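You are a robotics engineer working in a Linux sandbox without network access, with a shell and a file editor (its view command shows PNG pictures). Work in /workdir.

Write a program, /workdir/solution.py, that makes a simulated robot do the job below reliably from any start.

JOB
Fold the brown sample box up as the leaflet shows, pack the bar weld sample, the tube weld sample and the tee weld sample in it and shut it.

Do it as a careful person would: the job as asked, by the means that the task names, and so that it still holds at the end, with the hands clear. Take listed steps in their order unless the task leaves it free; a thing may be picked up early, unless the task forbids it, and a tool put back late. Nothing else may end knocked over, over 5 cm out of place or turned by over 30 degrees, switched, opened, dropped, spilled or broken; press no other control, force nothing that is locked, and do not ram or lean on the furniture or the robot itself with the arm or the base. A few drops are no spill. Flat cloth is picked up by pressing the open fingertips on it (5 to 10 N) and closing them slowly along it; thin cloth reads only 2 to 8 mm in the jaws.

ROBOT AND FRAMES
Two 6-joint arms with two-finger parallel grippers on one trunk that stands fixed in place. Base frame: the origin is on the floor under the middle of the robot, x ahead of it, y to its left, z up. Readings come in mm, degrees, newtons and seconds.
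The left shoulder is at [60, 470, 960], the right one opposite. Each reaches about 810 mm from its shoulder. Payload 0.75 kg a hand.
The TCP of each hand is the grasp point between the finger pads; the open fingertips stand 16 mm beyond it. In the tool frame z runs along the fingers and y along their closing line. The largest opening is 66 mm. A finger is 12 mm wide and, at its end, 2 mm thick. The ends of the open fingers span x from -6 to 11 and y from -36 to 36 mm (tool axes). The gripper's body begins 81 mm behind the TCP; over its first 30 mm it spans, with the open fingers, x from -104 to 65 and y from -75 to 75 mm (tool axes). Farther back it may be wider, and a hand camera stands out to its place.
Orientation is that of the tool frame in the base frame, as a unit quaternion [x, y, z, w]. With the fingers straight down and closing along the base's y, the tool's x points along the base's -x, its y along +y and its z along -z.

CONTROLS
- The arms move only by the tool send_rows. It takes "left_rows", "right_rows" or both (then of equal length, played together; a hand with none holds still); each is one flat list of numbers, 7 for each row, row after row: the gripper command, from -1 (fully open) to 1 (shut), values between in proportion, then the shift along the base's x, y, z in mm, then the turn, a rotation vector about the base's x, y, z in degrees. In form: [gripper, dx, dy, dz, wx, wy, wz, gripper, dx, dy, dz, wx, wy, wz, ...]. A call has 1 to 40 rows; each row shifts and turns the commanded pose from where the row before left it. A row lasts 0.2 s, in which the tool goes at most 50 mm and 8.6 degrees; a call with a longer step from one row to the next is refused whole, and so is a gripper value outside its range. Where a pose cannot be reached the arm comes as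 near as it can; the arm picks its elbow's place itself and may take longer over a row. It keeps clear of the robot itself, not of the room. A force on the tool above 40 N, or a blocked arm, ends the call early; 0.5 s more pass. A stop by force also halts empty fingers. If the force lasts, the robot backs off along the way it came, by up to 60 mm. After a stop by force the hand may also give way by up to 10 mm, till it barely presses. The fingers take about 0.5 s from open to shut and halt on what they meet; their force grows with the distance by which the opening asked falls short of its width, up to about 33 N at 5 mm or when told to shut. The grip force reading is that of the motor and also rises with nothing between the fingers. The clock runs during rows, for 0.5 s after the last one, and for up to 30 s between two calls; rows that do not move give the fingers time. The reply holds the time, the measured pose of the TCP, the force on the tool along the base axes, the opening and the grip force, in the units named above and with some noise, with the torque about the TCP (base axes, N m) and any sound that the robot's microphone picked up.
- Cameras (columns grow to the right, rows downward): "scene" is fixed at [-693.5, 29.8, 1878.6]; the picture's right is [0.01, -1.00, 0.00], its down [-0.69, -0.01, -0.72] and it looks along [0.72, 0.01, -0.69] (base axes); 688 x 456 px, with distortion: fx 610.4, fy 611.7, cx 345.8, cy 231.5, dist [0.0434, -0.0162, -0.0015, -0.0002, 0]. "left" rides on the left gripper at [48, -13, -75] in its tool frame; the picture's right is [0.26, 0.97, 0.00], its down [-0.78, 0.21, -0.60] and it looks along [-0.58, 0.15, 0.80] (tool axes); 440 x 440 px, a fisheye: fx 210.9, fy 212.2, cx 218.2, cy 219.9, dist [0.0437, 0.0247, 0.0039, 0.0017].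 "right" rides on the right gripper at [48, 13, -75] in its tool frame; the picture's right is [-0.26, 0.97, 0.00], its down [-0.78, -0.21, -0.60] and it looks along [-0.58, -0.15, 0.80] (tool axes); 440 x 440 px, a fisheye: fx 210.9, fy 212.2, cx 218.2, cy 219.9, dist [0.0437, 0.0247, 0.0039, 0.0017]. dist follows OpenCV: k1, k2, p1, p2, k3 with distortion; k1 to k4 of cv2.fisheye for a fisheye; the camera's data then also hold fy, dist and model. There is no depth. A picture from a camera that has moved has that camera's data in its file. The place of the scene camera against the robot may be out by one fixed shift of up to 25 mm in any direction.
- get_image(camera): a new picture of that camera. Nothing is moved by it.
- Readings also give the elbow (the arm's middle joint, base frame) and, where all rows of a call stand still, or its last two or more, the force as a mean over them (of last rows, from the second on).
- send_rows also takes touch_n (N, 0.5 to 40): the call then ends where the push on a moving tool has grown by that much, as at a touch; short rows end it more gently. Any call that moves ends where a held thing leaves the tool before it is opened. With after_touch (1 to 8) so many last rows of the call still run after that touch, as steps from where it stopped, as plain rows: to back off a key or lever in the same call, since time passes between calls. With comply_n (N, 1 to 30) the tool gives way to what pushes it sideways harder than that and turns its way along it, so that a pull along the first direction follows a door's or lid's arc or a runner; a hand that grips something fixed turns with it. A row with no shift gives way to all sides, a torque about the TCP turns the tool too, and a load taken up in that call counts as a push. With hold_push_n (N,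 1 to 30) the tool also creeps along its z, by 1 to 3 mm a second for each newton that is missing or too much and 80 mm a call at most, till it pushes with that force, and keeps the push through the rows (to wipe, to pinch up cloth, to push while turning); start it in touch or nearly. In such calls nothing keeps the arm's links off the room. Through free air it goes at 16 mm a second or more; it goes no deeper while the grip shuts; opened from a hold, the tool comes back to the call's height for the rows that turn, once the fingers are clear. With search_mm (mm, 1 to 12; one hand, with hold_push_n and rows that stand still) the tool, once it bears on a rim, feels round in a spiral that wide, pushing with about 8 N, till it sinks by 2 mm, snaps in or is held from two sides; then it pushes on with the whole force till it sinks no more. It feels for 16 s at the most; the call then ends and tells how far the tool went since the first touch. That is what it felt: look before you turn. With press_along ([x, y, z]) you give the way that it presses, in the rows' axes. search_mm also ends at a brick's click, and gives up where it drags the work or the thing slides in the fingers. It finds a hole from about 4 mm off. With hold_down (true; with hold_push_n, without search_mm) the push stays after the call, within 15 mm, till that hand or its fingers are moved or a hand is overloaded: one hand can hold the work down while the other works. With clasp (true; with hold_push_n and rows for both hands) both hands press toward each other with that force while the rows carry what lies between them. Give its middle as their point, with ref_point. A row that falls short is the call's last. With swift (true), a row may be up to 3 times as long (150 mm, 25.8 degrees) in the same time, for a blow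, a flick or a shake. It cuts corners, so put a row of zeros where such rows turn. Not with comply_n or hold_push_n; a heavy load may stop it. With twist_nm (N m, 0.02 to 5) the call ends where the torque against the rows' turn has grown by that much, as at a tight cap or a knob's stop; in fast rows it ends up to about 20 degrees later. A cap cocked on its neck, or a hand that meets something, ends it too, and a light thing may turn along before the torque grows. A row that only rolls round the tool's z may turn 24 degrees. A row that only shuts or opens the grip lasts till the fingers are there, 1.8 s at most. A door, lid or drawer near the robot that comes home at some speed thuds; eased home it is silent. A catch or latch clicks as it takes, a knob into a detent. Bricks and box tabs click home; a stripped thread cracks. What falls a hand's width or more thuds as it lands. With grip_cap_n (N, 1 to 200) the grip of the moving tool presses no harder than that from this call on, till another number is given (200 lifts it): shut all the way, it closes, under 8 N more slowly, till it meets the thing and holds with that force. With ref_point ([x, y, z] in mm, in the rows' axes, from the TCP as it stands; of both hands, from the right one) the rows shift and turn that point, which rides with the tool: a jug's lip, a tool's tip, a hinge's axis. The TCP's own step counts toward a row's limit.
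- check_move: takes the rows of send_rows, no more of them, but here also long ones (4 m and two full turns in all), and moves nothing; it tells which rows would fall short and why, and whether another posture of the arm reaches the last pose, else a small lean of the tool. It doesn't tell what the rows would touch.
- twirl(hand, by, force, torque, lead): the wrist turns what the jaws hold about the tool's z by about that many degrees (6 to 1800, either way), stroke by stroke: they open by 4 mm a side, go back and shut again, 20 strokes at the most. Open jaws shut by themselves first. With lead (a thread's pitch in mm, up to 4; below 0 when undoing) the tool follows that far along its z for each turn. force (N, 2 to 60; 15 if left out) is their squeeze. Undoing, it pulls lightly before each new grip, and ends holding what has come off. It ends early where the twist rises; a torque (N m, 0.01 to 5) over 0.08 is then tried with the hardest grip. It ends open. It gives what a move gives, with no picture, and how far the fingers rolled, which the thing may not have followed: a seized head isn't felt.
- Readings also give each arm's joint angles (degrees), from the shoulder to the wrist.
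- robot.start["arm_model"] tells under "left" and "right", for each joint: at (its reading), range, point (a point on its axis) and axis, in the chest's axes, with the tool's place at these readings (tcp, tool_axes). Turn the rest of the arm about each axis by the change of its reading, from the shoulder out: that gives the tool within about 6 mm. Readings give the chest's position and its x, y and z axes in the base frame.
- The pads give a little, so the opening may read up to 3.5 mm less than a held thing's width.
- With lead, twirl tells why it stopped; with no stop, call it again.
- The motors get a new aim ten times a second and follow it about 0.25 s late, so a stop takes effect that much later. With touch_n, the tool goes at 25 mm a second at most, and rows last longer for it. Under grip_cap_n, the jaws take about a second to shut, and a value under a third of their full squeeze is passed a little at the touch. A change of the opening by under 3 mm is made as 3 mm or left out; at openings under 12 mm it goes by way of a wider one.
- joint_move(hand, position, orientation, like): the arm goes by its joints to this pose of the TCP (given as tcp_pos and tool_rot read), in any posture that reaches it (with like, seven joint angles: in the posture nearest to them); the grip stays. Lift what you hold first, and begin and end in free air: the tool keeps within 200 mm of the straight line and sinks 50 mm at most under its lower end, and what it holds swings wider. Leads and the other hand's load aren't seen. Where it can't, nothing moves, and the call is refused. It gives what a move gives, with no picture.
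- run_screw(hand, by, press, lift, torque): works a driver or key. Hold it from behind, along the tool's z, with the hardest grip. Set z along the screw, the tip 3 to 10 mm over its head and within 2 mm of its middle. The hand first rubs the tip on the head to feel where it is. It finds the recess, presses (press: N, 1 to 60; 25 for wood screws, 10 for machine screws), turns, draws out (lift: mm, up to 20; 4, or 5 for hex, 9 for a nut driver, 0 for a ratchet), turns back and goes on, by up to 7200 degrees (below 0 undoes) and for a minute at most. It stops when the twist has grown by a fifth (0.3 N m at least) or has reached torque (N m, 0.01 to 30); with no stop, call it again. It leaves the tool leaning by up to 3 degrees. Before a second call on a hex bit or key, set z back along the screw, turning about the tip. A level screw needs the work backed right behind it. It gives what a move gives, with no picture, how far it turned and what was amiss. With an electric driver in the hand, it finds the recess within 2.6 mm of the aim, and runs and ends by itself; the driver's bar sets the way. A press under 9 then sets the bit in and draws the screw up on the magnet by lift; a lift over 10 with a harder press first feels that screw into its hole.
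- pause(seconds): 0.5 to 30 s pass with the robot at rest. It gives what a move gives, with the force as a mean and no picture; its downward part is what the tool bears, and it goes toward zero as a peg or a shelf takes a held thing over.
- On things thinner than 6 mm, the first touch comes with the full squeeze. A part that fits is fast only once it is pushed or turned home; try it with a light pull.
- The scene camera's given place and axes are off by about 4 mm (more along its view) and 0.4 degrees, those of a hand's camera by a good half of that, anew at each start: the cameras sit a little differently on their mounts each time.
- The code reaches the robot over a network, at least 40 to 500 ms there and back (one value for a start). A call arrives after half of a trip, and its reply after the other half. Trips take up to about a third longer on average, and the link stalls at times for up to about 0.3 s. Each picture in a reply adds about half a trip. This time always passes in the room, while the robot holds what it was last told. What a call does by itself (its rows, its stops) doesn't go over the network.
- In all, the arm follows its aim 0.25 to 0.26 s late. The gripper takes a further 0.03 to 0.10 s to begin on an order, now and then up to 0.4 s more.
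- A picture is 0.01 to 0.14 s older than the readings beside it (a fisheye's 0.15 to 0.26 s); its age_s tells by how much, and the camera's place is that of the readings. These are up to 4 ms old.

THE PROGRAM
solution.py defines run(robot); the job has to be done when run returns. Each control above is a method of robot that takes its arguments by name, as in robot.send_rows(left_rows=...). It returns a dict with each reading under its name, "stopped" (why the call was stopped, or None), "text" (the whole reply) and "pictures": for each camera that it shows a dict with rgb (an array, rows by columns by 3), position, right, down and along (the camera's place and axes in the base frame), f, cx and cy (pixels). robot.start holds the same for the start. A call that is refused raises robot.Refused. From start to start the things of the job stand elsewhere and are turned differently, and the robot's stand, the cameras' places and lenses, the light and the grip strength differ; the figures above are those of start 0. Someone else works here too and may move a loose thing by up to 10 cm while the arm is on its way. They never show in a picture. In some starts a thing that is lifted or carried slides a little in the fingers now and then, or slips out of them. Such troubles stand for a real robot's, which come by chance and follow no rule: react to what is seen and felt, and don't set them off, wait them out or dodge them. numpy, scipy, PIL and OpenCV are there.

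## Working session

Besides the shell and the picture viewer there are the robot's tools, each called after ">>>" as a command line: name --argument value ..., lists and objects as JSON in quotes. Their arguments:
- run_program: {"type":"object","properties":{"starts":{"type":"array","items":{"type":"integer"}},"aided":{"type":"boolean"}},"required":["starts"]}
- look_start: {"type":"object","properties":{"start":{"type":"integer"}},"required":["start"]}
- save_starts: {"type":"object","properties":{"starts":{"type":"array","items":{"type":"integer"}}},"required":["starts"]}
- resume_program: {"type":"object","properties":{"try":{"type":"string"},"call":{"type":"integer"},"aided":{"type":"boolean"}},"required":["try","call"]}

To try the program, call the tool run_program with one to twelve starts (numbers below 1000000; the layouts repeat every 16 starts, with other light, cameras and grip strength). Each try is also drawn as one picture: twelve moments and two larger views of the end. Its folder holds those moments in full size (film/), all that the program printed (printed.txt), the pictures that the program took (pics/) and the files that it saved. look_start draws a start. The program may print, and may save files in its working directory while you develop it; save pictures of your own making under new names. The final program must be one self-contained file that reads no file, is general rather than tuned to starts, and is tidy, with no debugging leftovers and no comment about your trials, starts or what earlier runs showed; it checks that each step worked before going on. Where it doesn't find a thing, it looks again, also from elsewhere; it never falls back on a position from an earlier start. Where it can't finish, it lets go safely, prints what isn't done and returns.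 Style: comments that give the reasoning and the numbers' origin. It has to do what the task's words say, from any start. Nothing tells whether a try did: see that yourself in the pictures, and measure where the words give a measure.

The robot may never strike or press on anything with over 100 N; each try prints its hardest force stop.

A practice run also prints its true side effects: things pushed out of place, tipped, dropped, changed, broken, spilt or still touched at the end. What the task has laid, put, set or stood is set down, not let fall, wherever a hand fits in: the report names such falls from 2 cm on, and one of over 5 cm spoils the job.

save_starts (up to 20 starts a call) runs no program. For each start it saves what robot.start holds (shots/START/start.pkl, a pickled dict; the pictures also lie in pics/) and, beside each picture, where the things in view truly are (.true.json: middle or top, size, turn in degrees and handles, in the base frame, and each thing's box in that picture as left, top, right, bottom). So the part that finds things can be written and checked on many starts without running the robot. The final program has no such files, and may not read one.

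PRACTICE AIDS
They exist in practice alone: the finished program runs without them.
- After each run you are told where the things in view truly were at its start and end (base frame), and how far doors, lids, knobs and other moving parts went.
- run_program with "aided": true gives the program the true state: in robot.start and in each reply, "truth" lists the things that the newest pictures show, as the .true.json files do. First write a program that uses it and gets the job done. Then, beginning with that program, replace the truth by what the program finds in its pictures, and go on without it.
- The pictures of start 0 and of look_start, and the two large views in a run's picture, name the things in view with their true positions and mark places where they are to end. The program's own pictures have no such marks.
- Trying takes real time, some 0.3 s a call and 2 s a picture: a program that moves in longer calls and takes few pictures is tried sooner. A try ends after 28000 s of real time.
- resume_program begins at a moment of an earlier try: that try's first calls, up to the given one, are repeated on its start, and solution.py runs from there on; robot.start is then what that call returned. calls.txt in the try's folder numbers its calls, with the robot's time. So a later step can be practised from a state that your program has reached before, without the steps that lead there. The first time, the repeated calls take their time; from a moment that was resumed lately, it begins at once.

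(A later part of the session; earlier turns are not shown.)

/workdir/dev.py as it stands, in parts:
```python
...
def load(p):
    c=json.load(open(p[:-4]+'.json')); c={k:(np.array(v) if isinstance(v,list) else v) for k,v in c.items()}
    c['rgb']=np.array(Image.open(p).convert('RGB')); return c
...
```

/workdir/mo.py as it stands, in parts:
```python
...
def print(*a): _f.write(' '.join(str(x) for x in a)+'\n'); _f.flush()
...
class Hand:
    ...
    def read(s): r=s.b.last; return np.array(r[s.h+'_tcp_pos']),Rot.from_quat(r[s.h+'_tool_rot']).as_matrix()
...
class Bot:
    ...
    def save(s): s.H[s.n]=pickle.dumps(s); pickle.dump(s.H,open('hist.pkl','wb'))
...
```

```bash
mkdir -p /workdir/src /workdir/old; cd /workdir; cat > src/1_geometry.py <<'E'
"""Fold the mailer box, pack the three weld samples in it and shut it.

The hand cameras follow a hinged model of the blank; the same fit calibrates
the arms.  Before every step the program looks, checks that a hand can do the
step where the box lies, and slides the box elsewhere if none can.  Folded card
springs back, so each crease is bent well past the angle that it has to keep.

Units are mm, degrees, newtons and seconds.  The box frame has its origin on
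the bench under the middle of the box floor, y toward the lid and z up.
"""
import itertools
import re
from collections import namedtuple

import cv2
import numpy as np
from scipy import ndimage
from scipy.spatial.transform import Rotation

X, Y, Z = np.eye(3)
NO_FORCE = np.zeros(3)
SIDES = ("left", "right")


class Setback(Exception):
    """A step did not go as planned; it may be tried again."""


class GiveUp(Exception):
    """The job cannot be finished."""


# ---------------------------------------------------------------- geometry

def vec(*values):
    return np.array(values, float)


def sin(angle):
    return np.sin(np.radians(angle))


def cos(angle):
    return np.cos(np.radians(angle))


def atan2(y, x):
    return np.degrees(np.arctan2(y, x))


def wrap(angle):
    return (angle + 180) % 360 - 180


def norm(v):
    return np.sqrt(np.einsum("...i,...i", v, v))


def unit(v):
    return v / (norm(v)[..., None] + 1e-12)


def steps(count):
    """Fractions of a way, without its start and with its end."""
    count = max(1, int(np.ceil(count)))
    return np.arange(1, count + 1) / count


def turn(axis, angle):
    """Matrix of a turn about a unit axis; an array of angles gives a stack."""
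    x, y, z = axis
    cross = np.array([[0, -z, y], [z, 0, -x], [-y, x, 0]])
    angle = np.asarray(angle, float)[..., None, None]
    return np.eye(3) + sin(angle) * cross + (1 - cos(angle)) * (cross @ cross)


def turn_by(rotation_vector):
    return turn(unit(rotation_vector), norm(rotation_vector))


def rotation_vector(matrix):
    return Rotation.from_matrix(matrix).as_rotvec(degrees=True)


def tool_axes(along, closing):
    """Tool orientation with the fingers along one way, closing along another."""
    z = unit(along)
    y = unit(closing - z * (closing @ z))
    return np.column_stack([np.cross(y, z), y, z])


# Links as in robot.start["arm_model"].  The upper arm is bent by KINK.  Joints
# are heading, shoulder, elbow, roll, pitch and spin, for both arms alike.
SHOULDER = {"left": vec(60, 470, 960), "right": vec(60, -470, 960)}
UPPER_ARM, FOREARM, HAND, KINK = 305.85, 300.0, 200.0, 11.23
TIP = vec(2, 0, 16)  # middle of the fingertips in the tool frame

# The joints' ranges less 5 degrees for their offsets.  Elbow and pitch also
# stay away from straight, where rows fall short or the forearm whips round.
JOINT_LOW = vec(-170, -60, 41, -168, 14, -168)
JOINT_HIGH = vec(170, 66, 160, 168, 120, 168)
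MM_PER_DEGREE = vec(5, 4, 1.7, 2, 3, 2)  # shift of the work that uses a degree up


def forward(side, q):
    """Tip, tool axes, and each joint's axis and place for joint angles q."""
    heading = turn(Z, q[0])
    shoulder = SHOULDER[side]
    elbow = shoulder + UPPER_ARM * heading @ vec(sin(q[1] + KINK), 0, cos(q[1] + KINK))
    forearm = heading @ turn(Y, q[1] + q[2])
    wrist = elbow + FOREARM * forearm[:, 2]
    rolled = forearm @ turn(Z, q[3])
    tool = rolled @ turn(Y, q[4]) @ turn(Z, q[5])
    axes = np.array([Z, heading[:, 1], heading[:, 1], forearm[:, 2], rolled[:, 1], tool[:, 2]])
    places = np.array([shoulder, shoulder, elbow, wrist, wrist, wrist])
    return wrist + tool @ (TIP + HAND * Z), tool, axes, places


def inverse(side, tip, tool):
    """Joint angles, elbow up, for a tip pose or a stack of them."""
    wrist = tip - tool @ (TIP + HAND * Z) - SHOULDER[side]
    out, up, far = norm(wrist[..., :2]), wrist[..., 2], norm(wrist)
    inner = (UPPER_ARM ** 2 + far ** 2 - FOREARM ** 2) / (2 * UPPER_ARM * far)
    upper = atan2(out, up) - np.degrees(np.arccos(np.clip(inner, -1, 1)))
    fore = atan2(out - UPPER_ARM * sin(upper), up - UPPER_ARM * cos(upper))
    heading = atan2(wrist[..., 1], wrist[..., 0])
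    local = np.swapaxes(turn(Z, heading) @ turn(Y, fore), -1, -2) @ tool
    return np.stack([heading, upper - KINK, fore - upper + KINK,
                     atan2(local[..., 1, 2], local[..., 0, 2]),
                     np.degrees(np.arccos(np.clip(local[..., 2, 2], -1, 1))),
                     atan2(local[..., 2, 1], -local[..., 2, 0])], -1)


def joint_margin(q):
    """Roughly how many mm the work may shift before a joint runs out."""
    return (np.minimum(q - JOINT_LOW, JOINT_HIGH - q) * MM_PER_DEGREE).min(-1)

E
cat > exp.py <<'E'
exec(open('/workdir/src/1_geometry.py').read())
import pickle
def run(robot):
    out=open('out.txt','w'); log=[]
    def P(*a): print(*a,file=out,flush=True)
    DOWN=np.diag([-1.,1,-1]); cur={}
    for h,y in (('left',440),('right',-440)):
        p=vec(330,y,1030); robot.joint_move(hand=h,position=p.tolist(),orientation=Rotation.from_matrix(DOWN).as_quat().tolist()); cur[h]=(p+DOWN@TIP,DOWN)
    def path(h,frames,n=12):
        q0=inverse(h,*cur[h]); q1=inverse(h,*frames[0]); fr=[forward(h,q0+(q1-q0)*t)[:2] for t in steps(n)]+list(frames[1:]); return fr
    def rows(h,fr,g):
        o=[]; p0,R0=cur[h]
        for p,R in fr: o+=[1-g/33,*((p-R@TIP)-(p0-R0@TIP)),*rotation_vector(R@R0.T)]; p0,R0=p,R
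        return [float(v) for v in o]
    def ask(**kw):
        try: t=robot.check_move(**kw)['text']
        except robot.Refused as e: t='REFUSED '+str(e)
        return t
    k=0
    for y in (300,60):
      for az,lean in ((0,0),(180,25),(180,45),(90,45),(-90,45),(135,45)):
        for spin in (0,90,180,-90):
          for z in (743,775):
            d=vec(cos(az),sin(az),0); R=turn(np.cross(Z,d),lean)@turn(Z,spin)@DOWN
            xs=np.arange(440,170,-10); fr=[(vec(440,y,z+120),R)]+[(vec(x,y,z),R) for x in xs]
            m=joint_margin(inverse('left',np.array([f[0] for f in fr]),np.array([R]*len(fr))))
            if m[1:8].min()<-15: continue
            t=ask(left_rows=rows('left',path('left',fr),66)); log.append(('plat',y,az,lean,spin,z,R,xs,m,t))
            if k<3: P(t[:700]); k+=1
    for box in ((380,200,5),(420,170,25),(380,100,-15)):
      B=turn(Z,box[2]); o=vec(box[0],box[1],740); W=lambda p,R:(o+B@p,B@R)
      for rs in (1,-1):
        for ls in (1,-1):
          for azr in (0,-25,25):
            for kind in ('pinch+push','pinch+top','hold+push'):
                n=-Y; ax=np.cross(n,Z); R0=tool_axes(-Z,n)
                Rr=turn(Z,azr)@turn(ax,-60 if 'top' in kind else -65)@R0*[rs,rs,1]
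                pr=vec(-50,-81.5+(24 if 'top' in kind else 3),53 if 'top' in kind else 41)
                if 'hold' in kind: Rl=tool_axes(vec(0,-.45,-1),Y)*[ls,ls,1]; pl=vec(20,15,3); gl=0
                else: Rl=turn(ax,7)@R0*[ls,ls,1]; pl=vec(62,-75,15); gl=20
                fl=[W(pl+Z*150,Rl)]+[W(pl,Rl)]*17
                sh=np.arange(-60,81,10.) if 'pinch' in kind else np.arange(-60,81,10.)
                fr=[W(pr+vec(-60,-90,60),Rr)]*2+[W(pr+vec(-60,-60,0),Rr)]+[W(pr+vec(s,0,0),Rr) for s in sh]
                ml=joint_margin(inverse('left',*fl[-1])); mr=joint_margin(inverse('right',np.array([f[0] for f in fr]),np.array([f[1] for f in fr])))
                if ml<-10 or mr[9]<-10: continue
                t=ask(left_rows=rows('left',path('left',fl),gl),right_rows=rows('right',path('right',fr),0 if 'top' in kind else 29))
                log.append(('arms',box,rs,ls,azr,kind,ml,mr,t))
                if k<5: P(t[:700]); k+=1
    pickle.dump(log,open('probe.pkl','wb')); P(len(log))
E
cat > solution.py <<'E'
import sys,traceback; sys.path.insert(0,'/workdir')
def run(robot):
    try:
        import exp; exp.run(robot)
    except Exception: open('out.txt','a').write(traceback.format_exc()[-900:])
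E
mkdir -p /tmp/dry; cd /tmp/dry; python3 - <<'E'
import sys; sys.path.insert(0,'/workdir')
import exp
class R:
    class Refused(Exception): pass
    def joint_move(s,**k): pass
    def check_move(s,**k): return {'text':str({a:len(b)/7 for a,b in k.items()})}
exp.run(R()); print(open('out.txt').read())
import numpy as np
q=np.array([20,10,80,30,50,40.]); t,Rm,_,_=exp.forward('left',q); print(exp.inverse('left',t,Rm))
E
```

```text
{'left_rows': 39.0}
{'left_rows': 39.0}
{'left_rows': 39.0}
{'left_rows': 29.0, 'right_rows': 29.0}
{'left_rows': 29.0, 'right_rows': 29.0}
161

[20. 10. 80. 30. 50. 40.]
```

>>> run_program --starts '[1]'

```text
start 1: the program ran to its end; ended at 19 s after 163 calls; force stops 0; side effects: none; picture: runs/048_start1/film.png
truly, at the start (base frame, mm): brown sample box middle [388.0, 59.0, 741.0], turned 1.0 degrees; bar weld sample middle [589.0, -182.0, 748.0], turned -49.0 degrees; brown sample box inside top [388.0, 60.0, 743.0], turned 1.0 degrees; tube weld sample middle [497.0, -300.0, 750.0], turned -108.0 degrees; tee weld sample middle [334.0, -276.0, 750.0], turned -48.0 degrees; brown sample box left side middle [272.0, 57.0, 741.0], turned to 0.0 degrees (shut 90.0, open 0.0); brown sample box left front ear middle [274.0, -51.0, 741.0], turned to -0.0 degrees (shut 90.0, open 0.0); brown sample box front wall middle [390.0, -47.0, 741.0], turned to -0.0 degrees (shut 90.0, open 0.0); brown sample box wall top middle [390.0, -75.0, 741.0], turned to -0.0 degrees (shut 90.0, open 0.0); brown sample box inner wall middle [390.0, -101.0, 741.0], turned to 0.0 degrees (shut 90.0, open 0.0); brown sample box left back ear middle [271.0, 162.0, 741.0], turned to 0.0 degrees (shut 90.0, open 0.0); brown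 sample box back wall middle [386.0, 164.0, 741.0], turned to -0.0 degrees (shut 90.0, open 0.0); brown sample box right side middle [504.0, 60.0, 741.0], turned to 0.0 degrees (shut 90.0, open 0.0); brown sample box right front ear middle [505.0, -47.0, 741.0], turned to -0.0 degrees (shut 90.0, open 0.0); brown sample box left lid wing middle [279.0, 266.0, 741.0], turned to 0.0 degrees (shut 90.0, open 0.0); brown sample box right back ear middle [502.0, 166.0, 741.0], turned to 0.0 degrees (shut 90.0, open 0.0)
truly, at the end (base frame, mm): brown sample box middle [388.0, 59.0, 741.0], turned 1.0 degrees; bar weld sample middle [589.0, -182.0, 748.0], turned -49.0 degrees; brown sample box inside top [388.0, 60.0, 743.0], turned 1.0 degrees; tube weld sample middle [497.0, -300.0, 750.0], turned -108.0 degrees; tee weld sample middle [334.0, -276.0, 750.0], turned -48.0 degrees; brown sample box lid flap middle [383.0, 361.0, 741.0], turned to 0.0 degrees (shut 90.0, open 0.0); brown sample box left lid wing middle [279.0, 266.0, 741.0], turned to 0.0 degrees (shut 90.0, open 0.0); brown sample box lid middle [385.0, 265.0, 741.0], turned to 0.0 degrees (shut 90.0, open 0.0); brown sample box right lid wing middle [490.0, 270.0, 741.0], turned to 0.0 degrees (shut 90.0, open 0.0); brown sample box back wall middle [386.0, 164.0, 741.0], turned to -0.0 degrees (shut 90.0, open 0.0); brown sample box left back ear middle [271.0, 162.0, 741.0], turned to 0.0 degrees (shut 90.0, open 0.0); brown sample box right back ear middle [502.0, 166.0, 741.0], turned to 0.0 degrees (shut 90.0, open 0.0); brown sample box inner wall middle [390.0, -101.0, 741.0], turned to 0.0 degrees (shut 90.0, open 0.0)
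truly, parts that move: brown sample box left side turns from 90 (shut) to 0 (open) degrees: 0 at the start, 0 to 0 on the way, 0 at the end; brown sample box left front ear turns from 90 (shut) to 0 (open) degrees: -0 at the start, -0 to -0 on the way, -0 at the end; brown sample box front wall turns from 90 (shut) to 0 (open) degrees: -0 at the start, -0 to -0 on the way, -0 at the end; brown sample box wall top turns from 90 (shut) to 0 (open) degrees: -0 at the start, -0 to -0 on the way, -0 at the end; brown sample box inner wall turns from 90 (shut) to 0 (open) degrees: 0 at the start, 0 to 0 on the way, 0 at the end; brown sample box left back ear turns from 90 (shut) to 0 (open) degrees: 0 at the start, 0 to 0 on the way, 0 at the end; brown sample box back wall turns from 90 (shut) to 0 (open) degrees: -0 at the start, -0 to -0 on the way, -0 at the end; brown sample box right side turns from 90 (shut) to 0 (open) degrees: 0 at the start, 0 to 0 on the way, 0 at the end
```

```bash
cd /workdir; ./o 048 | cut -c1-700
```

```text
left hand would fall short: row 34, 35, 36, 37, 38, 39 (row 34: the arm would meet the robot's body; short by 6.0 mm and 0.0 degrees; no clear posture reaches the last pose from here)
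left hand would fall short: row 38, 39 (row 38: the arm would meet the robot's body; short by 11.0 mm and 0.0 degrees; no clear posture reaches the last pose from here)
left hand would fall short: row 32, 33, 34, 35, 36, 37, 38, 39 (row 32: the arm would meet the robot's body; short by 4.0 mm and 0.0 degrees; no clear posture reaches the last pose from here)
right hand would fall short: row 14, 15 (row 14: the arm would meet the robot's body; short by 7.0 mm and 0.0 degrees; another posture of the arm reaches the last pose)
every row is in reach
161
```

```bash
cd /workdir; cat > /tmp/pr.py <<'E'
exec(open('/workdir/src/1_geometry.py').read())
import pickle
L=pickle.load(open('runs/048_start1/probe.pkl','rb'))
for e in L:
    t=e[-1]; m=re.search(r'short: row ([\d, ]+) \(row (\d+): ([^;]*); short by ([\d.]+)',t)
    if e[0]=='plat':
        _,y,az,lean,spin,z,R,xs,mm,_=e
        if y==60 and lean: continue
        if m:
            i=int(m[2])-13
            print(y,az,lean,spin,z,'x',xs[i]+float(m[4]) if i>=0 else m[1],m[3][-12:],'jm',int(mm[i+1]),end=' | ')
        else: print(y,az,lean,spin,z,'ok',end=' | ')
        if z==775: print()
print()
for e in L:
    t=e[-1]; m=re.search(r'short: row ([\d, ]+) \(row (\d+): ([^;]*); short by ([\d.]+)',t)
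    if e[0]=='arms':
        _,box,rs,ls,azr,kind,ml,mr,_=e
        print(box[2],rs,ls,azr,kind,t[:1],(-60+(int(m[2])-15)*10-int(float(m[4])),m[3][-9:]) if m else 'ok',end=' |')
        if 'hold' in kind: print()
E
python3 /tmp/pr.py
```

```text
300 0 0 0 743 x 236.0 robot's body jm 24 | 300 0 0 0 775 x 201.0 robot's body jm 18 | 
300 0 0 90 743 x 254.0 robot's body jm 27 | 300 0 0 90 775 x 236.0 robot's body jm 26 | 
300 0 0 180 743 x 207.0 robot's body jm 16 | 300 0 0 180 775 x 204.0 robot's body jm 19 | 
300 0 0 -90 743 x 253.0 robot's body jm 26 | 300 0 0 -90 775 x 238.0 robot's body jm 27 | 
300 180 25 0 743 x 276.0 robot's body jm 15 | 300 180 25 0 775 x 272.0 robot's body jm 13 | 
300 180 25 180 743 x 340.0 robot's body jm 9 | 300 180 25 180 775 x 325.0 robot's body jm 13 | 
300 180 25 -90 743 x 294.0 robot's body jm 15 | 300 180 25 -90 775 x 288.0 robot's body jm 17 | 
300 180 45 0 743 x 331.0 he shoulder) jm -20 | 300 180 45 0 775 x 292.0 robot's body jm -5 | 
300 180 45 90 743 x 320.0 robot's body jm -423 | 300 180 45 90 775 x 311.0 robot's body jm 9 | 
300 180 45 180 743 x 349.0 robot's body jm 19 | 300 180 45 180 775 x 355.0 robot's body jm 19 | 
300 180 45 -90 743 x 319.0 robot's body jm 15 | 300 180 45 -90 775 x 312.0 robot's body jm 10 | 
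300 90 45 0 743 x 242.0 robot's body jm -416 | 300 90 45 0 775 x 204.0 robot's body jm -404 | 
300 90 45 90 743 x 254.0 robot's body jm -422 | 300 90 45 90 775 x 254.0 robot's body jm 10 | 
300 90 45 180 743 x 294.0 robot's body jm 25 | 300 90 45 180 775 x 275.0 robot's body jm 16 | 
300 90 45 -90 743 x 266.0 he shoulder) jm -19 | 300 90 45 -90 775 x 252.0 robot's body jm -6 | 
300 -90 45 0 743 x 242.0 robot's body jm 75 | 300 -90 45 0 775 x 239.0 robot's body jm 73 | 
300 -90 45 90 743 x 254.0 robot's body jm 5 | 300 -90 45 90 775 x 254.0 robot's body jm 9 | 
300 -90 45 180 743 x 294.0 robot's body jm 87 | 300 -90 45 180 775 x 213.0 robot's body jm 67 | 
300 -90 45 -90 743 x 254.0 robot's body jm 79 | 300 -90 45 -90 775 x 254.0 robot's body jm 77 | 
300 135 45 0 743 x 289.0 robot's body jm -403 | 300 135 45 0 775 x 283.0 robot's body jm -396 | 
300 135 45 90 743 x 300.0 robot's body jm -405 | 300 135 45 90 775 x 300.0 robot's body jm -402 | 
300 135 45 180 743 x 346.0 robot's body jm -419 | 300 135 45 180 775 x 346.0 robot's body jm 7 | 
300 135 45 -90 743 x 536.0 he shoulder) jm 38 | 300 135 45 -90 775 x 502.0 he shoulder) jm 22 | 
60 0 0 0 743 x 236.0 robot's body jm 94 | 60 0 0 0 775 x 201.0 robot's body jm 100 | 
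60 0 0 90 743 x 254.0 robot's body jm 25 | 60 0 0 90 775 x 236.0 robot's body jm 21 | 
60 0 0 180 743 x 207.0 robot's body jm 92 | 60 0 0 180 775 x 205.0 robot's body jm 99 | 
60 0 0 -90 743 x 254.0 robot's body jm 90 | 60 0 0 -90 775 x 238.0 robot's body jm 93 | 

5 1 1 0 pinch+push r (-77, "ot's body") |5 1 1 0 pinch+top e ok |5 1 1 0 hold+push r (-77, "ot's body") |
5 1 1 -25 pinch+push r (-102, "ot's body") |5 1 1 -25 pinch+top r (-77, "ot's body") |5 1 1 -25 hold+push r (-102, "ot's body") |
5 1 1 25 pinch+push r (14, 'shoulder)') |5 1 1 25 pinch+top r (9, 'shoulder)') |5 1 1 25 hold+push r (14, 'shoulder)') |
5 1 -1 0 pinch+push r (-77, "ot's body") |5 1 -1 0 pinch+top e ok |5 1 -1 0 hold+push l (-142, 'shoulder)') |
5 1 -1 -25 pinch+push r (-102, "ot's body") |5 1 -1 -25 pinch+top r (-77, "ot's body") |5 1 -1 -25 hold+push l (-143, 'shoulder)') |
5 1 -1 25 pinch+push r (14, 'shoulder)') |5 1 -1 25 pinch+top r (9, 'shoulder)') |5 1 -1 25 hold+push l (-142, 'shoulder)') |
5 -1 1 0 pinch+push e ok |5 -1 1 0 pinch+top e ok |5 -1 1 0 hold+push e ok |
5 -1 1 -25 pinch+push e ok |5 -1 1 -25 pinch+top e ok |5 -1 1 -25 hold+push e ok |
5 -1 1 25 pinch+push r (9, 'shoulder)') |5 -1 1 25 hold+push r (9, 'shoulder)') |
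5 -1 -1 0 pinch+push e ok |5 -1 -1 0 pinch+top e ok |5 -1 -1 0 hold+push l (-142, 'shoulder)') |
5 -1 -1 -25 pinch+push e ok |5 -1 -1 -25 pinch+top e ok |5 -1 -1 -25 hold+push l (-142, 'shoulder)') |
5 -1 -1 25 pinch+push r (9, 'shoulder)') |5 -1 -1 25 hold+push l (-142, 'shoulder)') |
25 1 1 0 pinch+top r (9, 'shoulder)') |25 1 1 -25 pinch+push e ok |25 1 1 -25 pinch+top r (68, 'shoulder)') |25 1 1 -25 hold+push e ok |
25 1 -1 0 pinch+top r (9, 'shoulder)') |25 1 -1 -25 pinch+push e ok |25 1 -1 -25 pinch+top r (68, 'shoulder)') |25 1 -1 -25 hold+push e ok |
25 -1 1 0 pinch+top r (4, 'shoulder)') |25 -1 1 -25 pinch+push r (77, 'shoulder)') |25 -1 1 -25 pinch+top r (77, 'shoulder)') |25 -1 1 -25 hold+push e ok |
25 -1 -1 0 pinch+top r (5, 'shoulder)') |25 -1 -1 -25 pinch+push e ok |25 -1 -1 -25 pinch+top r (77, 'shoulder)') |25 -1 -1 -25 hold+push r (77, 'shoulder)') |
-15 1 1 0 pinch+push r (-99, "ot's body") |-15 1 1 0 pinch+top r (-79, "ot's body") |-15 1 1 0 hold+push r (-99, "ot's body") |
-15 1 1 -25 pinch+push r (-150, "ot's body") |-15 1 1 -25 pinch+top r (-102, "ot's body") |-15 1 1 -25 hold+push r (-150, "ot's body") |
-15 1 1 25 pinch+push r (-102, "ot's body") |-15 1 1 25 pinch+top r (-77, "ot's body") |-15 1 1 25 hold+push r (-102, "ot's body") |
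-15 1 -1 0 pinch+push r (-99, "ot's body") |-15 1 -1 0 pinch+top r (-79, "ot's body") |-15 1 -1 -25 pinch+push r (-150, "ot's body") |-15 1 -1 -25 pinch+top r (-102, "ot's body") |-15 1 -1 25 pinch+push r (-102, "ot's body") |-15 1 -1 25 pinch+top r (-77, "ot's body") |-15 -1 1 0 pinch+push r (-91, "ot's body") |-15 -1 1 0 pinch+top e ok |-15 -1 1 0 hold+push r (-91, "ot's body") |
-15 -1 1 -25 pinch+push r (-149, "ot's body") |-15 -1 1 -25 pinch+top r (-100, "ot's body") |-15 -1 1 -25 hold+push r (-149, "ot's body") |
-15 -1 1 25 pinch+push e ok |-15 -1 1 25 pinch+top e ok |-15 -1 1 25 hold+push e ok |
-15 -1 -1 0 pinch+push r (-91, "ot's body") |-15 -1 -1 0 pinch+top e ok |-15 -1 -1 -25 pinch+push r (-149, "ot's body") |-15 -1 -1 -25 pinch+top r (-100, "ot's body") |-15 -1 -1 25 pinch+push e ok |-15 -1 -1 25 pinch+top e ok |
```

```bash
cd /workdir; cat > /tmp/pr.py <<'E'
exec(open('/workdir/src/1_geometry.py').read())
import pickle
np.set_printoptions(suppress=True,precision=0,linewidth=200)
L=pickle.load(open('runs/048_start1/probe.pkl','rb')); k=0
for e in L:
    t=e[-1]
    if e[0]=='arms' and 'shoulder' in t and e[2:4]==(1,1) or e[0]=='arms' and 'l'==t[0] and k<1: print(e[1:6],e[6],e[7][3:],t[:260]); k+=t[0]=='l'
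    if e[0]=='plat' and 'shoulder' in t: print(e[1:6],e[8][:18],t[:230])
E
python3 /tmp/pr.py
```

```text
(300, 180, 45, 0, 743) [  33.    9.    6.    4.    2.   -1.   -3.   -6.   -8.  -11.  -13.  -15.  -18.  -20.  -22. -423. -421. -420.] left hand would fall short: row 25, 26, 27, 28, 29, 30, 31, 32, 33, 34, 35, 36, 37, 38, 39 (row 25: joint 6 at its end (1 is at the shoulder); short by 11.0 mm and 0.0 degrees; no clear posture reaches the last pose from here)
(300, 90, 45, -90, 743) [ 81.  55.  51.  48.  44.  41.  37.  33.  29.  25.  21.  17.  13.   9.   4.  -0.  -5. -10.] left hand would fall short: row 31, 32, 33, 34, 35, 36, 37, 38, 39 (row 31: joint 6 at its end (1 is at the shoulder); short by 6.0 mm and 0.0 degrees; no clear posture reaches the last pose from here)
(300, 135, 45, -90, 743) [   9.   39.   39.   36.   33.   29.   26.   23.   20.   16. -423. -420. -417. -414. -411. -408. -406. -403.] left hand would fall short: row 13, 14, 15, 16, 17, 18, 19, 20, 21, 22, 23, 24, 25, 26, 27, 28, 29, 30, 31, 32, 33, 34, 35, 36, 37, 38, 39 (row 13: joint 6 at its end (1 is at the shoulder); short by 96.0 mm and 0.0 degrees; no cl
(300, 135, 45, -90, 775) [  25.   23.   27.   31.   30.   27.   24.   20.   17.   14.   11.    8.    4.    1.   -2.   -5. -402. -399.] left hand would fall short: row 13, 14, 15, 16, 17, 18, 19, 20, 21, 22, 23, 24, 25, 26, 27, 28, 29, 30, 31, 32, 33, 34, 35, 36, 37, 38, 39 (row 13: joint 6 at its end (1 is at the shoulder); short by 62.0 mm and 1.0 degrees; no cl
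(60, 180, 25, 90, 775) [ 27.   9.   6.   3.  -1.  -4.  -7. -10. -13. -16. -20. -23. -22. -19. -16. -13. -10.  -8.] left hand would fall short: row 22, 23, 24, 25, 26, 27, 28, 29, 30, 31, 32, 33, 34, 35, 36, 37, 38, 39 (row 22: joint 6 at its end (1 is at the shoulder); short by 9.0 mm and 0.0 degrees; no clear posture reaches the last pose fro
(60, 180, 45, 90, 775) [-20.  18.  21.  24.  26.  29.  32.  34.  36.  38.  41.  43.  45.  46.  48.  50.  51.  53.] left hand would fall short: row 12, 27, 28, 29, 30, 31, 32, 33, 34, 35, 36, 37, 38, 39 (row 12: joint 6 at its end (1 is at the shoulder); short by 4.0 mm and 2.0 degrees; no clear posture reaches the last pose from here)
(60, 90, 45, 180, 775) [-24.  18.  21.  25.  28.  32.  35.  39.  43.  46.  50.  52.  50.  49.  47.  46.  45.  44.] left hand would fall short: row 12, 36, 37, 38, 39 (row 12: joint 6 at its end (1 is at the shoulder); short by 8.0 mm and 4.0 degrees; no clear posture reaches the last pose from here)
(60, 135, 45, 90, 743) [-27.  -5.  -2.   1.   4.   8.  11.  14.  17.  20.  23.  25.  28.  31.  33.  36.  38.  41.] left hand would fall short: row 13, 14, 15, 28, 29, 30, 31, 32, 33, 34, 35, 36, 37, 38, 39 (row 13: joint 6 at its end (1 is at the shoulder); short by 91.0 mm and 1.0 degrees; no clear posture reaches the last pose from here)
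((380, 200, 5), 1, 1, 25, 'pinch+push') 56.66094749900782 [ 29.  24.  20.  14.   9.   2.  -4. -12. -21. -31. -44. -64. -84. -84. -83.] right hand would fall short: row 23, 24, 25, 26, 27, 28, 29 (row 23: joint 2 at its end (1 is at the shoulder); short by 6.0 mm and 0.0 degrees; no clear posture reaches the last pose from here; it does with the tool turned by [6.0, -11.0, -27.0] degrees about
((380, 200, 5), 1, 1, 25, 'pinch+top') 56.66094749900782 [ 20.  17.  13.  10.   7.   0.  -8. -18. -29. -46. -73. -73. -73. -73. -72.] right hand would fall short: row 23, 24, 25, 26, 27, 28, 29 (row 23: joint 2 at its end (1 is at the shoulder); short by 11.0 mm and 0.0 degrees; no clear posture reaches the last pose from here; it does with the tool turned by [7.0, -13.0, -26.0] degrees abou
((380, 200, 5), 1, 1, 25, 'hold+push') 44.894286786456426 [ 29.  24.  20.  14.   9.   2.  -4. -12. -21. -31. -44. -64. -84. -84. -83.] right hand would fall short: row 23, 24, 25, 26, 27, 28, 29 (row 23: joint 2 at its end (1 is at the shoulder); short by 6.0 mm and 0.0 degrees; no clear posture reaches the last pose from here; it does with the tool turned by [6.0, -11.0, -27.0] degrees about
((380, 200, 5), 1, -1, 0, 'hold+push') -5.566392062789248 [66. 63. 60. 57. 53. 50. 46. 43. 38. 34. 30. 25. 20. 14.  8.] left hand would fall short: row 13, 14, 15, 16, 17, 18, 19, 20, 21, 22, 23, 24, 25, 26, 27, 28, 29 (row 13: joint 6 at its end (1 is at the shoulder); short by 62.0 mm and 1.0 degrees; another posture of the arm reaches the last pose)
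right hand would fall sho
((420, 170, 25), 1, 1, 0, 'pinch+top') 41.53962868940167 [ 31.  27.  22.  18.  13.   5.  -5. -18. -34. -73. -73. -73. -72. -72. -72.] right hand would fall short: row 23, 24, 25, 26, 27, 28, 29 (row 23: joint 2 at its end (1 is at the shoulder); short by 11.0 mm and 0.0 degrees; no clear posture reaches the last pose from here)
((420, 170, 25), 1, 1, -25, 'pinch+top') 41.53962868940167 [ 62.  59.  53.  48.  42.  36.  30.  24.  18.  11.   4.  -3. -11. -19. -20.] right hand would fall short: row 29 (row 29: joint 6 at its end (1 is at the shoulder); short by 12.0 mm and 0.0 degrees; another posture of the arm reaches the last pose)
```

```bash
cd /workdir; ./o 042 | cut -c1-125 | head -60; python3 - <<'E'
import json
for t in json.load(open('shots/8/pics/000_scene.true.json'))['things']: print(t['name'][-14:],t.get('size'),end='; ')
for t in json.load(open('shots/3/pics/000_scene.true.json'))['things']:
    if t['name']=='leaflet': print(t)
E
```

```text
367 PIC left 462,106,-2 
372 l close err [7.5 0.0 0.3] 1d F [-1 0 18] gap 26.3 | 462,106,-2 llw=55
373 l roll 26 err [8.2 0.1 -4.9] 2d F [-2 1 11] gap 2.5 | 458,106,-2 llw=112 rlw=1
374 l roll 30 err [-1.6 -0.1 -0.4] 0d F [-12 2 25] gap 2.2 | 458,106,-2 llw=118
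held 458,106,-2 llw=120
377 l back 0 err [1.2 -0.3 1.9] 1d F [3 -1 4] gap 2.2 | 461,105,-2 llw=90
378 l leave err [-0.5 -0.4 -0.3] 0d F [-1 1 -6] gap 14.0 | 462,104,-2 t5 z751.0 llw=72
379 PIC left 462,104,-2 t5 z751.0 
384 l grip err [-0.0 -2.7 1.7] 0d F [0 1 0] gap 1.7 | 461,104,-2 llw=71
385 l roll err [13.9 -3.2 -2.9] 4d F [-6 1 24] gap 3.9 | 467,102,-3 llw=142
386 l push err [6.4 -2.5 -3.1] 2d F [3 -1 15] gap 14.3 | 468,103,-2 llw=154
held 469,103,-2 
388 l back err [-0.0 -2.9 1.4] 0d F [8 -3 -4] gap 16.0 | 470,103,-3 llw=90
389 PIC left 470,103,-3 
390 PIC left 470,103,-3 
395 l close err [1.6 0.1 0.6] 0d F [7 -2 13] gap 46.8 | 473,103,-3 
396 l roll 26 err [-4.9 0.0 -2.8] 1d F [4 -2 14] gap 36.4 | 472,103,-3 rlw=9
397 l roll 48 err [-10.0 -0.7 -14.3] 3d F [2 2 17] gap 0.0 | 475,104,-3 
held 475,104,-3 
401 l open err [0.4 -1.1 -1.3] 0d F [-16 4 1] gap 55.2 | 471,103,-1 llw=89
402 PIC left 471,103,-1 
407 l close err [0.8 1.9 0.8] 0d F [7 -1 10] gap 47.6 | 474,103,-1 rlw=10
408 l roll 26 err [-3.3 2.0 -1.7] 1d F [6 -2 7] gap 39.5 | 472,103,0 rlw=38
409 l roll 48 err [-1.2 1.6 -1.4] 2d F [1 2 21] gap 36.1 | 474,101,1 rlw=55
held 474,101,1 
STOP stopped in row 1 (left hand): the held thing left the tool; the comman
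413 l open err [7.3 -3.1 10.0 ] 2d F [-15 4 1] gap 54.3 | 464,104,0 rlw=25
414 PIC left 464,104,0 
421 l close err [0.3 0.6 1.1] 0d F [3 1 10] gap 40.3 | 465,104,0 rlw=26
422 l roll 26 err [-1.8 1.0 -1.7] 1d F [11 -4 6] gap 31.9 | 465,103,0 rlw=56
423 l roll 48 err [0.7 0.1 -0.5] 1d F [3 2 20] gap 30.8 | 466,103,1 rlw=78
425 l back 0 err [10.8 -0.4 7.9] 2d F [-1 2 15] gap 21.6 | 458,104,1 rlw=43
427 l open err [1.6 -0.0 0.1] 0d F [1 0 -5] gap 50.7 | 457,105,0 rlw=40
428 PIC left 457,105,0 
433 l close err [-3.6 0.8 0.6] 1d F [5 0 13] gap 32.2 | 459,105,0 rlw=49
434 l roll 26 err [-8.3 1.3 -3.8] 1d F [2 -2 8] gap 13.2 | 458,104,1 rlw=94
435 l roll 30 err [-4.0 2.1 -2.9] 1d F [10 -4 4] gap 2.5 | 458,106,0 rlw=116
held 457,106,0 rlw=117
438 l back 0 err [0.2 1.3 2.3] 1d F [-10 2 9] gap 2.2 | 455,106,0 rlw=90
439 l leave err [-0.1 1.1 -0.0 ] 0d F [3 -1 -5] gap 14.3 | 451,106,2 rlw=66
35),42)])
 File "/workdir/ops.py", line 52, in __init__
 s.sg=h.turn([s.at(u,z,l)[:2] for u,z,l in keys])
 ~~~~~~^^^^^^^^^^^^^^^^^^^^^^^^^^^^^^^^^^^^^
 File "/workdir/mo.py", line 87, in turn
 if best is None: raise RuntimeError(f'no reach {s.h} {[(p,None if s.ik(p,R) is None else deg(s.ik(p,R))) for p,R in frames]}
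 ^^^^^^^^^^^^^^^^^^^^^^^^^^^^^^^^^^^^^^^^^^^^^^^^^^^^^^^^^^^^^^^^^^^^^^^^^^^^^^^^^^^^^^^^^^^^^^^^^^^^^^^^^^^^^
RuntimeError: no reach left [(array([564.7, 325.0 , 758.8]), None), (array([534.8, 325.0 , 766.9]), array([-20.1, 32.8, 101.6

own sample box [183.0, 163.0, 3.0]; ar weld sample [70.0, 25.0, 16.0]; ple box inside [156.0, 126.0]; be weld sample [80.0, 20.0, 20.0]; ee weld sample [70.0, 36.0, 20.0];  box left side None; left front ear None; box front wall None;  left back ear None; e box wall top None; box inner wall None;  box back wall None; box right side None; ight front ear None;  left lid wing None; right back ear None; {'name': 'leaflet', 'centre': [606.0, 467.0, 873.0], 'size': [420.0, 193.0, 265.0], 'yaw': -55.0, 'tilt': 0, 'foot_top_z': [740.0, 1005.0], 'box': [455, 32, 677, 254]}
```

```bash
cd /workdir; cat > /tmp/col.py <<'E'
import numpy as np,cv2,glob
from PIL import Image
fs=sorted(glob.glob('shots/*/pics/000_left.png'))+sorted(glob.glob('shots/*/pics/000_right.png'))
for f in fs:
    im=cv2.GaussianBlur(np.array(Image.open(f).convert('RGB')).astype(np.float32),(0,0),.8); s=(im[...,0]-im[...,2])/(im.sum(-1)+30); v=im.mean(-1)
    g=s[415:436,150:290]; gv=v[415:436,150:290]; top=s[20:170,80:360]; tv=v[20:170,80:360]
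    pc=lambda a:np.percentile(a,[5,50,95]).round(2) if a.size>500 else None
    print(f.split('/')[1],f[-9:-8],'grip %.3f v%d'%(np.median(g),np.median(gv)),'card',pc(top[top>.06]),'bench',pc(top[top<-.06]),int(np.median(tv[top<-.06])) if (top<-.06).sum()>500 else '')
E
python3 /tmp/col.py | sed -e 's/  */ /g' | awk 'NR%2==1' ; python3 - <<'E'
import glob
from PIL import Image
fs=[glob.glob(f'/workdir/runs/017_start{s}/pics/*_{h}.png') for s in (3,4,7,13) for h in ('left','right')]
o=Image.new('RGB',(330*4,330*2))
for i,f in enumerate(fs): o.paste(Image.open(sorted(f)[2]).convert('RGB').resize((330,330)),(i%4*330,i//4*330))
o.save('/workdir/v/a.png')
E
```

```text
0 _ grip 0.023 v187 card [0.11 0.14 0.15] bench [-0.11 -0.1 -0.09] 113
10 _ grip 0.011 v17 card [0.12 0.14 0.14] bench [-0.11 -0.1 -0.08] 115
12 _ grip -0.023 v18 card [0.08 0.11 0.12] bench [-0.14 -0.13 -0.1 ] 107
14 _ grip 0.019 v24 card [0.11 0.14 0.15] bench [-0.1 -0.09 -0.07] 124
2 _ grip 0.028 v29 card [0.1 0.15 0.16] bench [-0.1 -0.09 -0.08] 126
4 _ grip 0.012 v40 card [0.11 0.14 0.15] bench [-0.12 -0.1 -0.09] 115
6 _ grip 0.026 v32 card [0.14 0.15 0.16] bench [-0.1 -0.09 -0.08] 109
8 _ grip 0.007 v25 card [0.11 0.14 0.14] bench [-0.12 -0.1 -0.09] 123
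0 r grip -0.005 v148 card None bench None 
10 r grip 0.011 v14 card None bench None 
12 r grip -0.015 v17 card [0.09 0.13 0.13] bench [-0.13 -0.12 -0.1 ] 81
14 r grip 0.033 v20 card [0.1 0.16 0.16] bench [-0.09 -0.07 -0.06] 117
2 r grip 0.022 v22 card [0.11 0.15 0.16] bench [-0.1 -0.09 -0.07] 109
4 r grip -0.034 v33 card None bench None 
6 r grip 0.022 v30 card [0.12 0.15 0.16] bench [-0.09 -0.08 -0.08] 106
8 r grip 0.009 v20 card None bench [-0.11 -0.1 -0.08] 96
```

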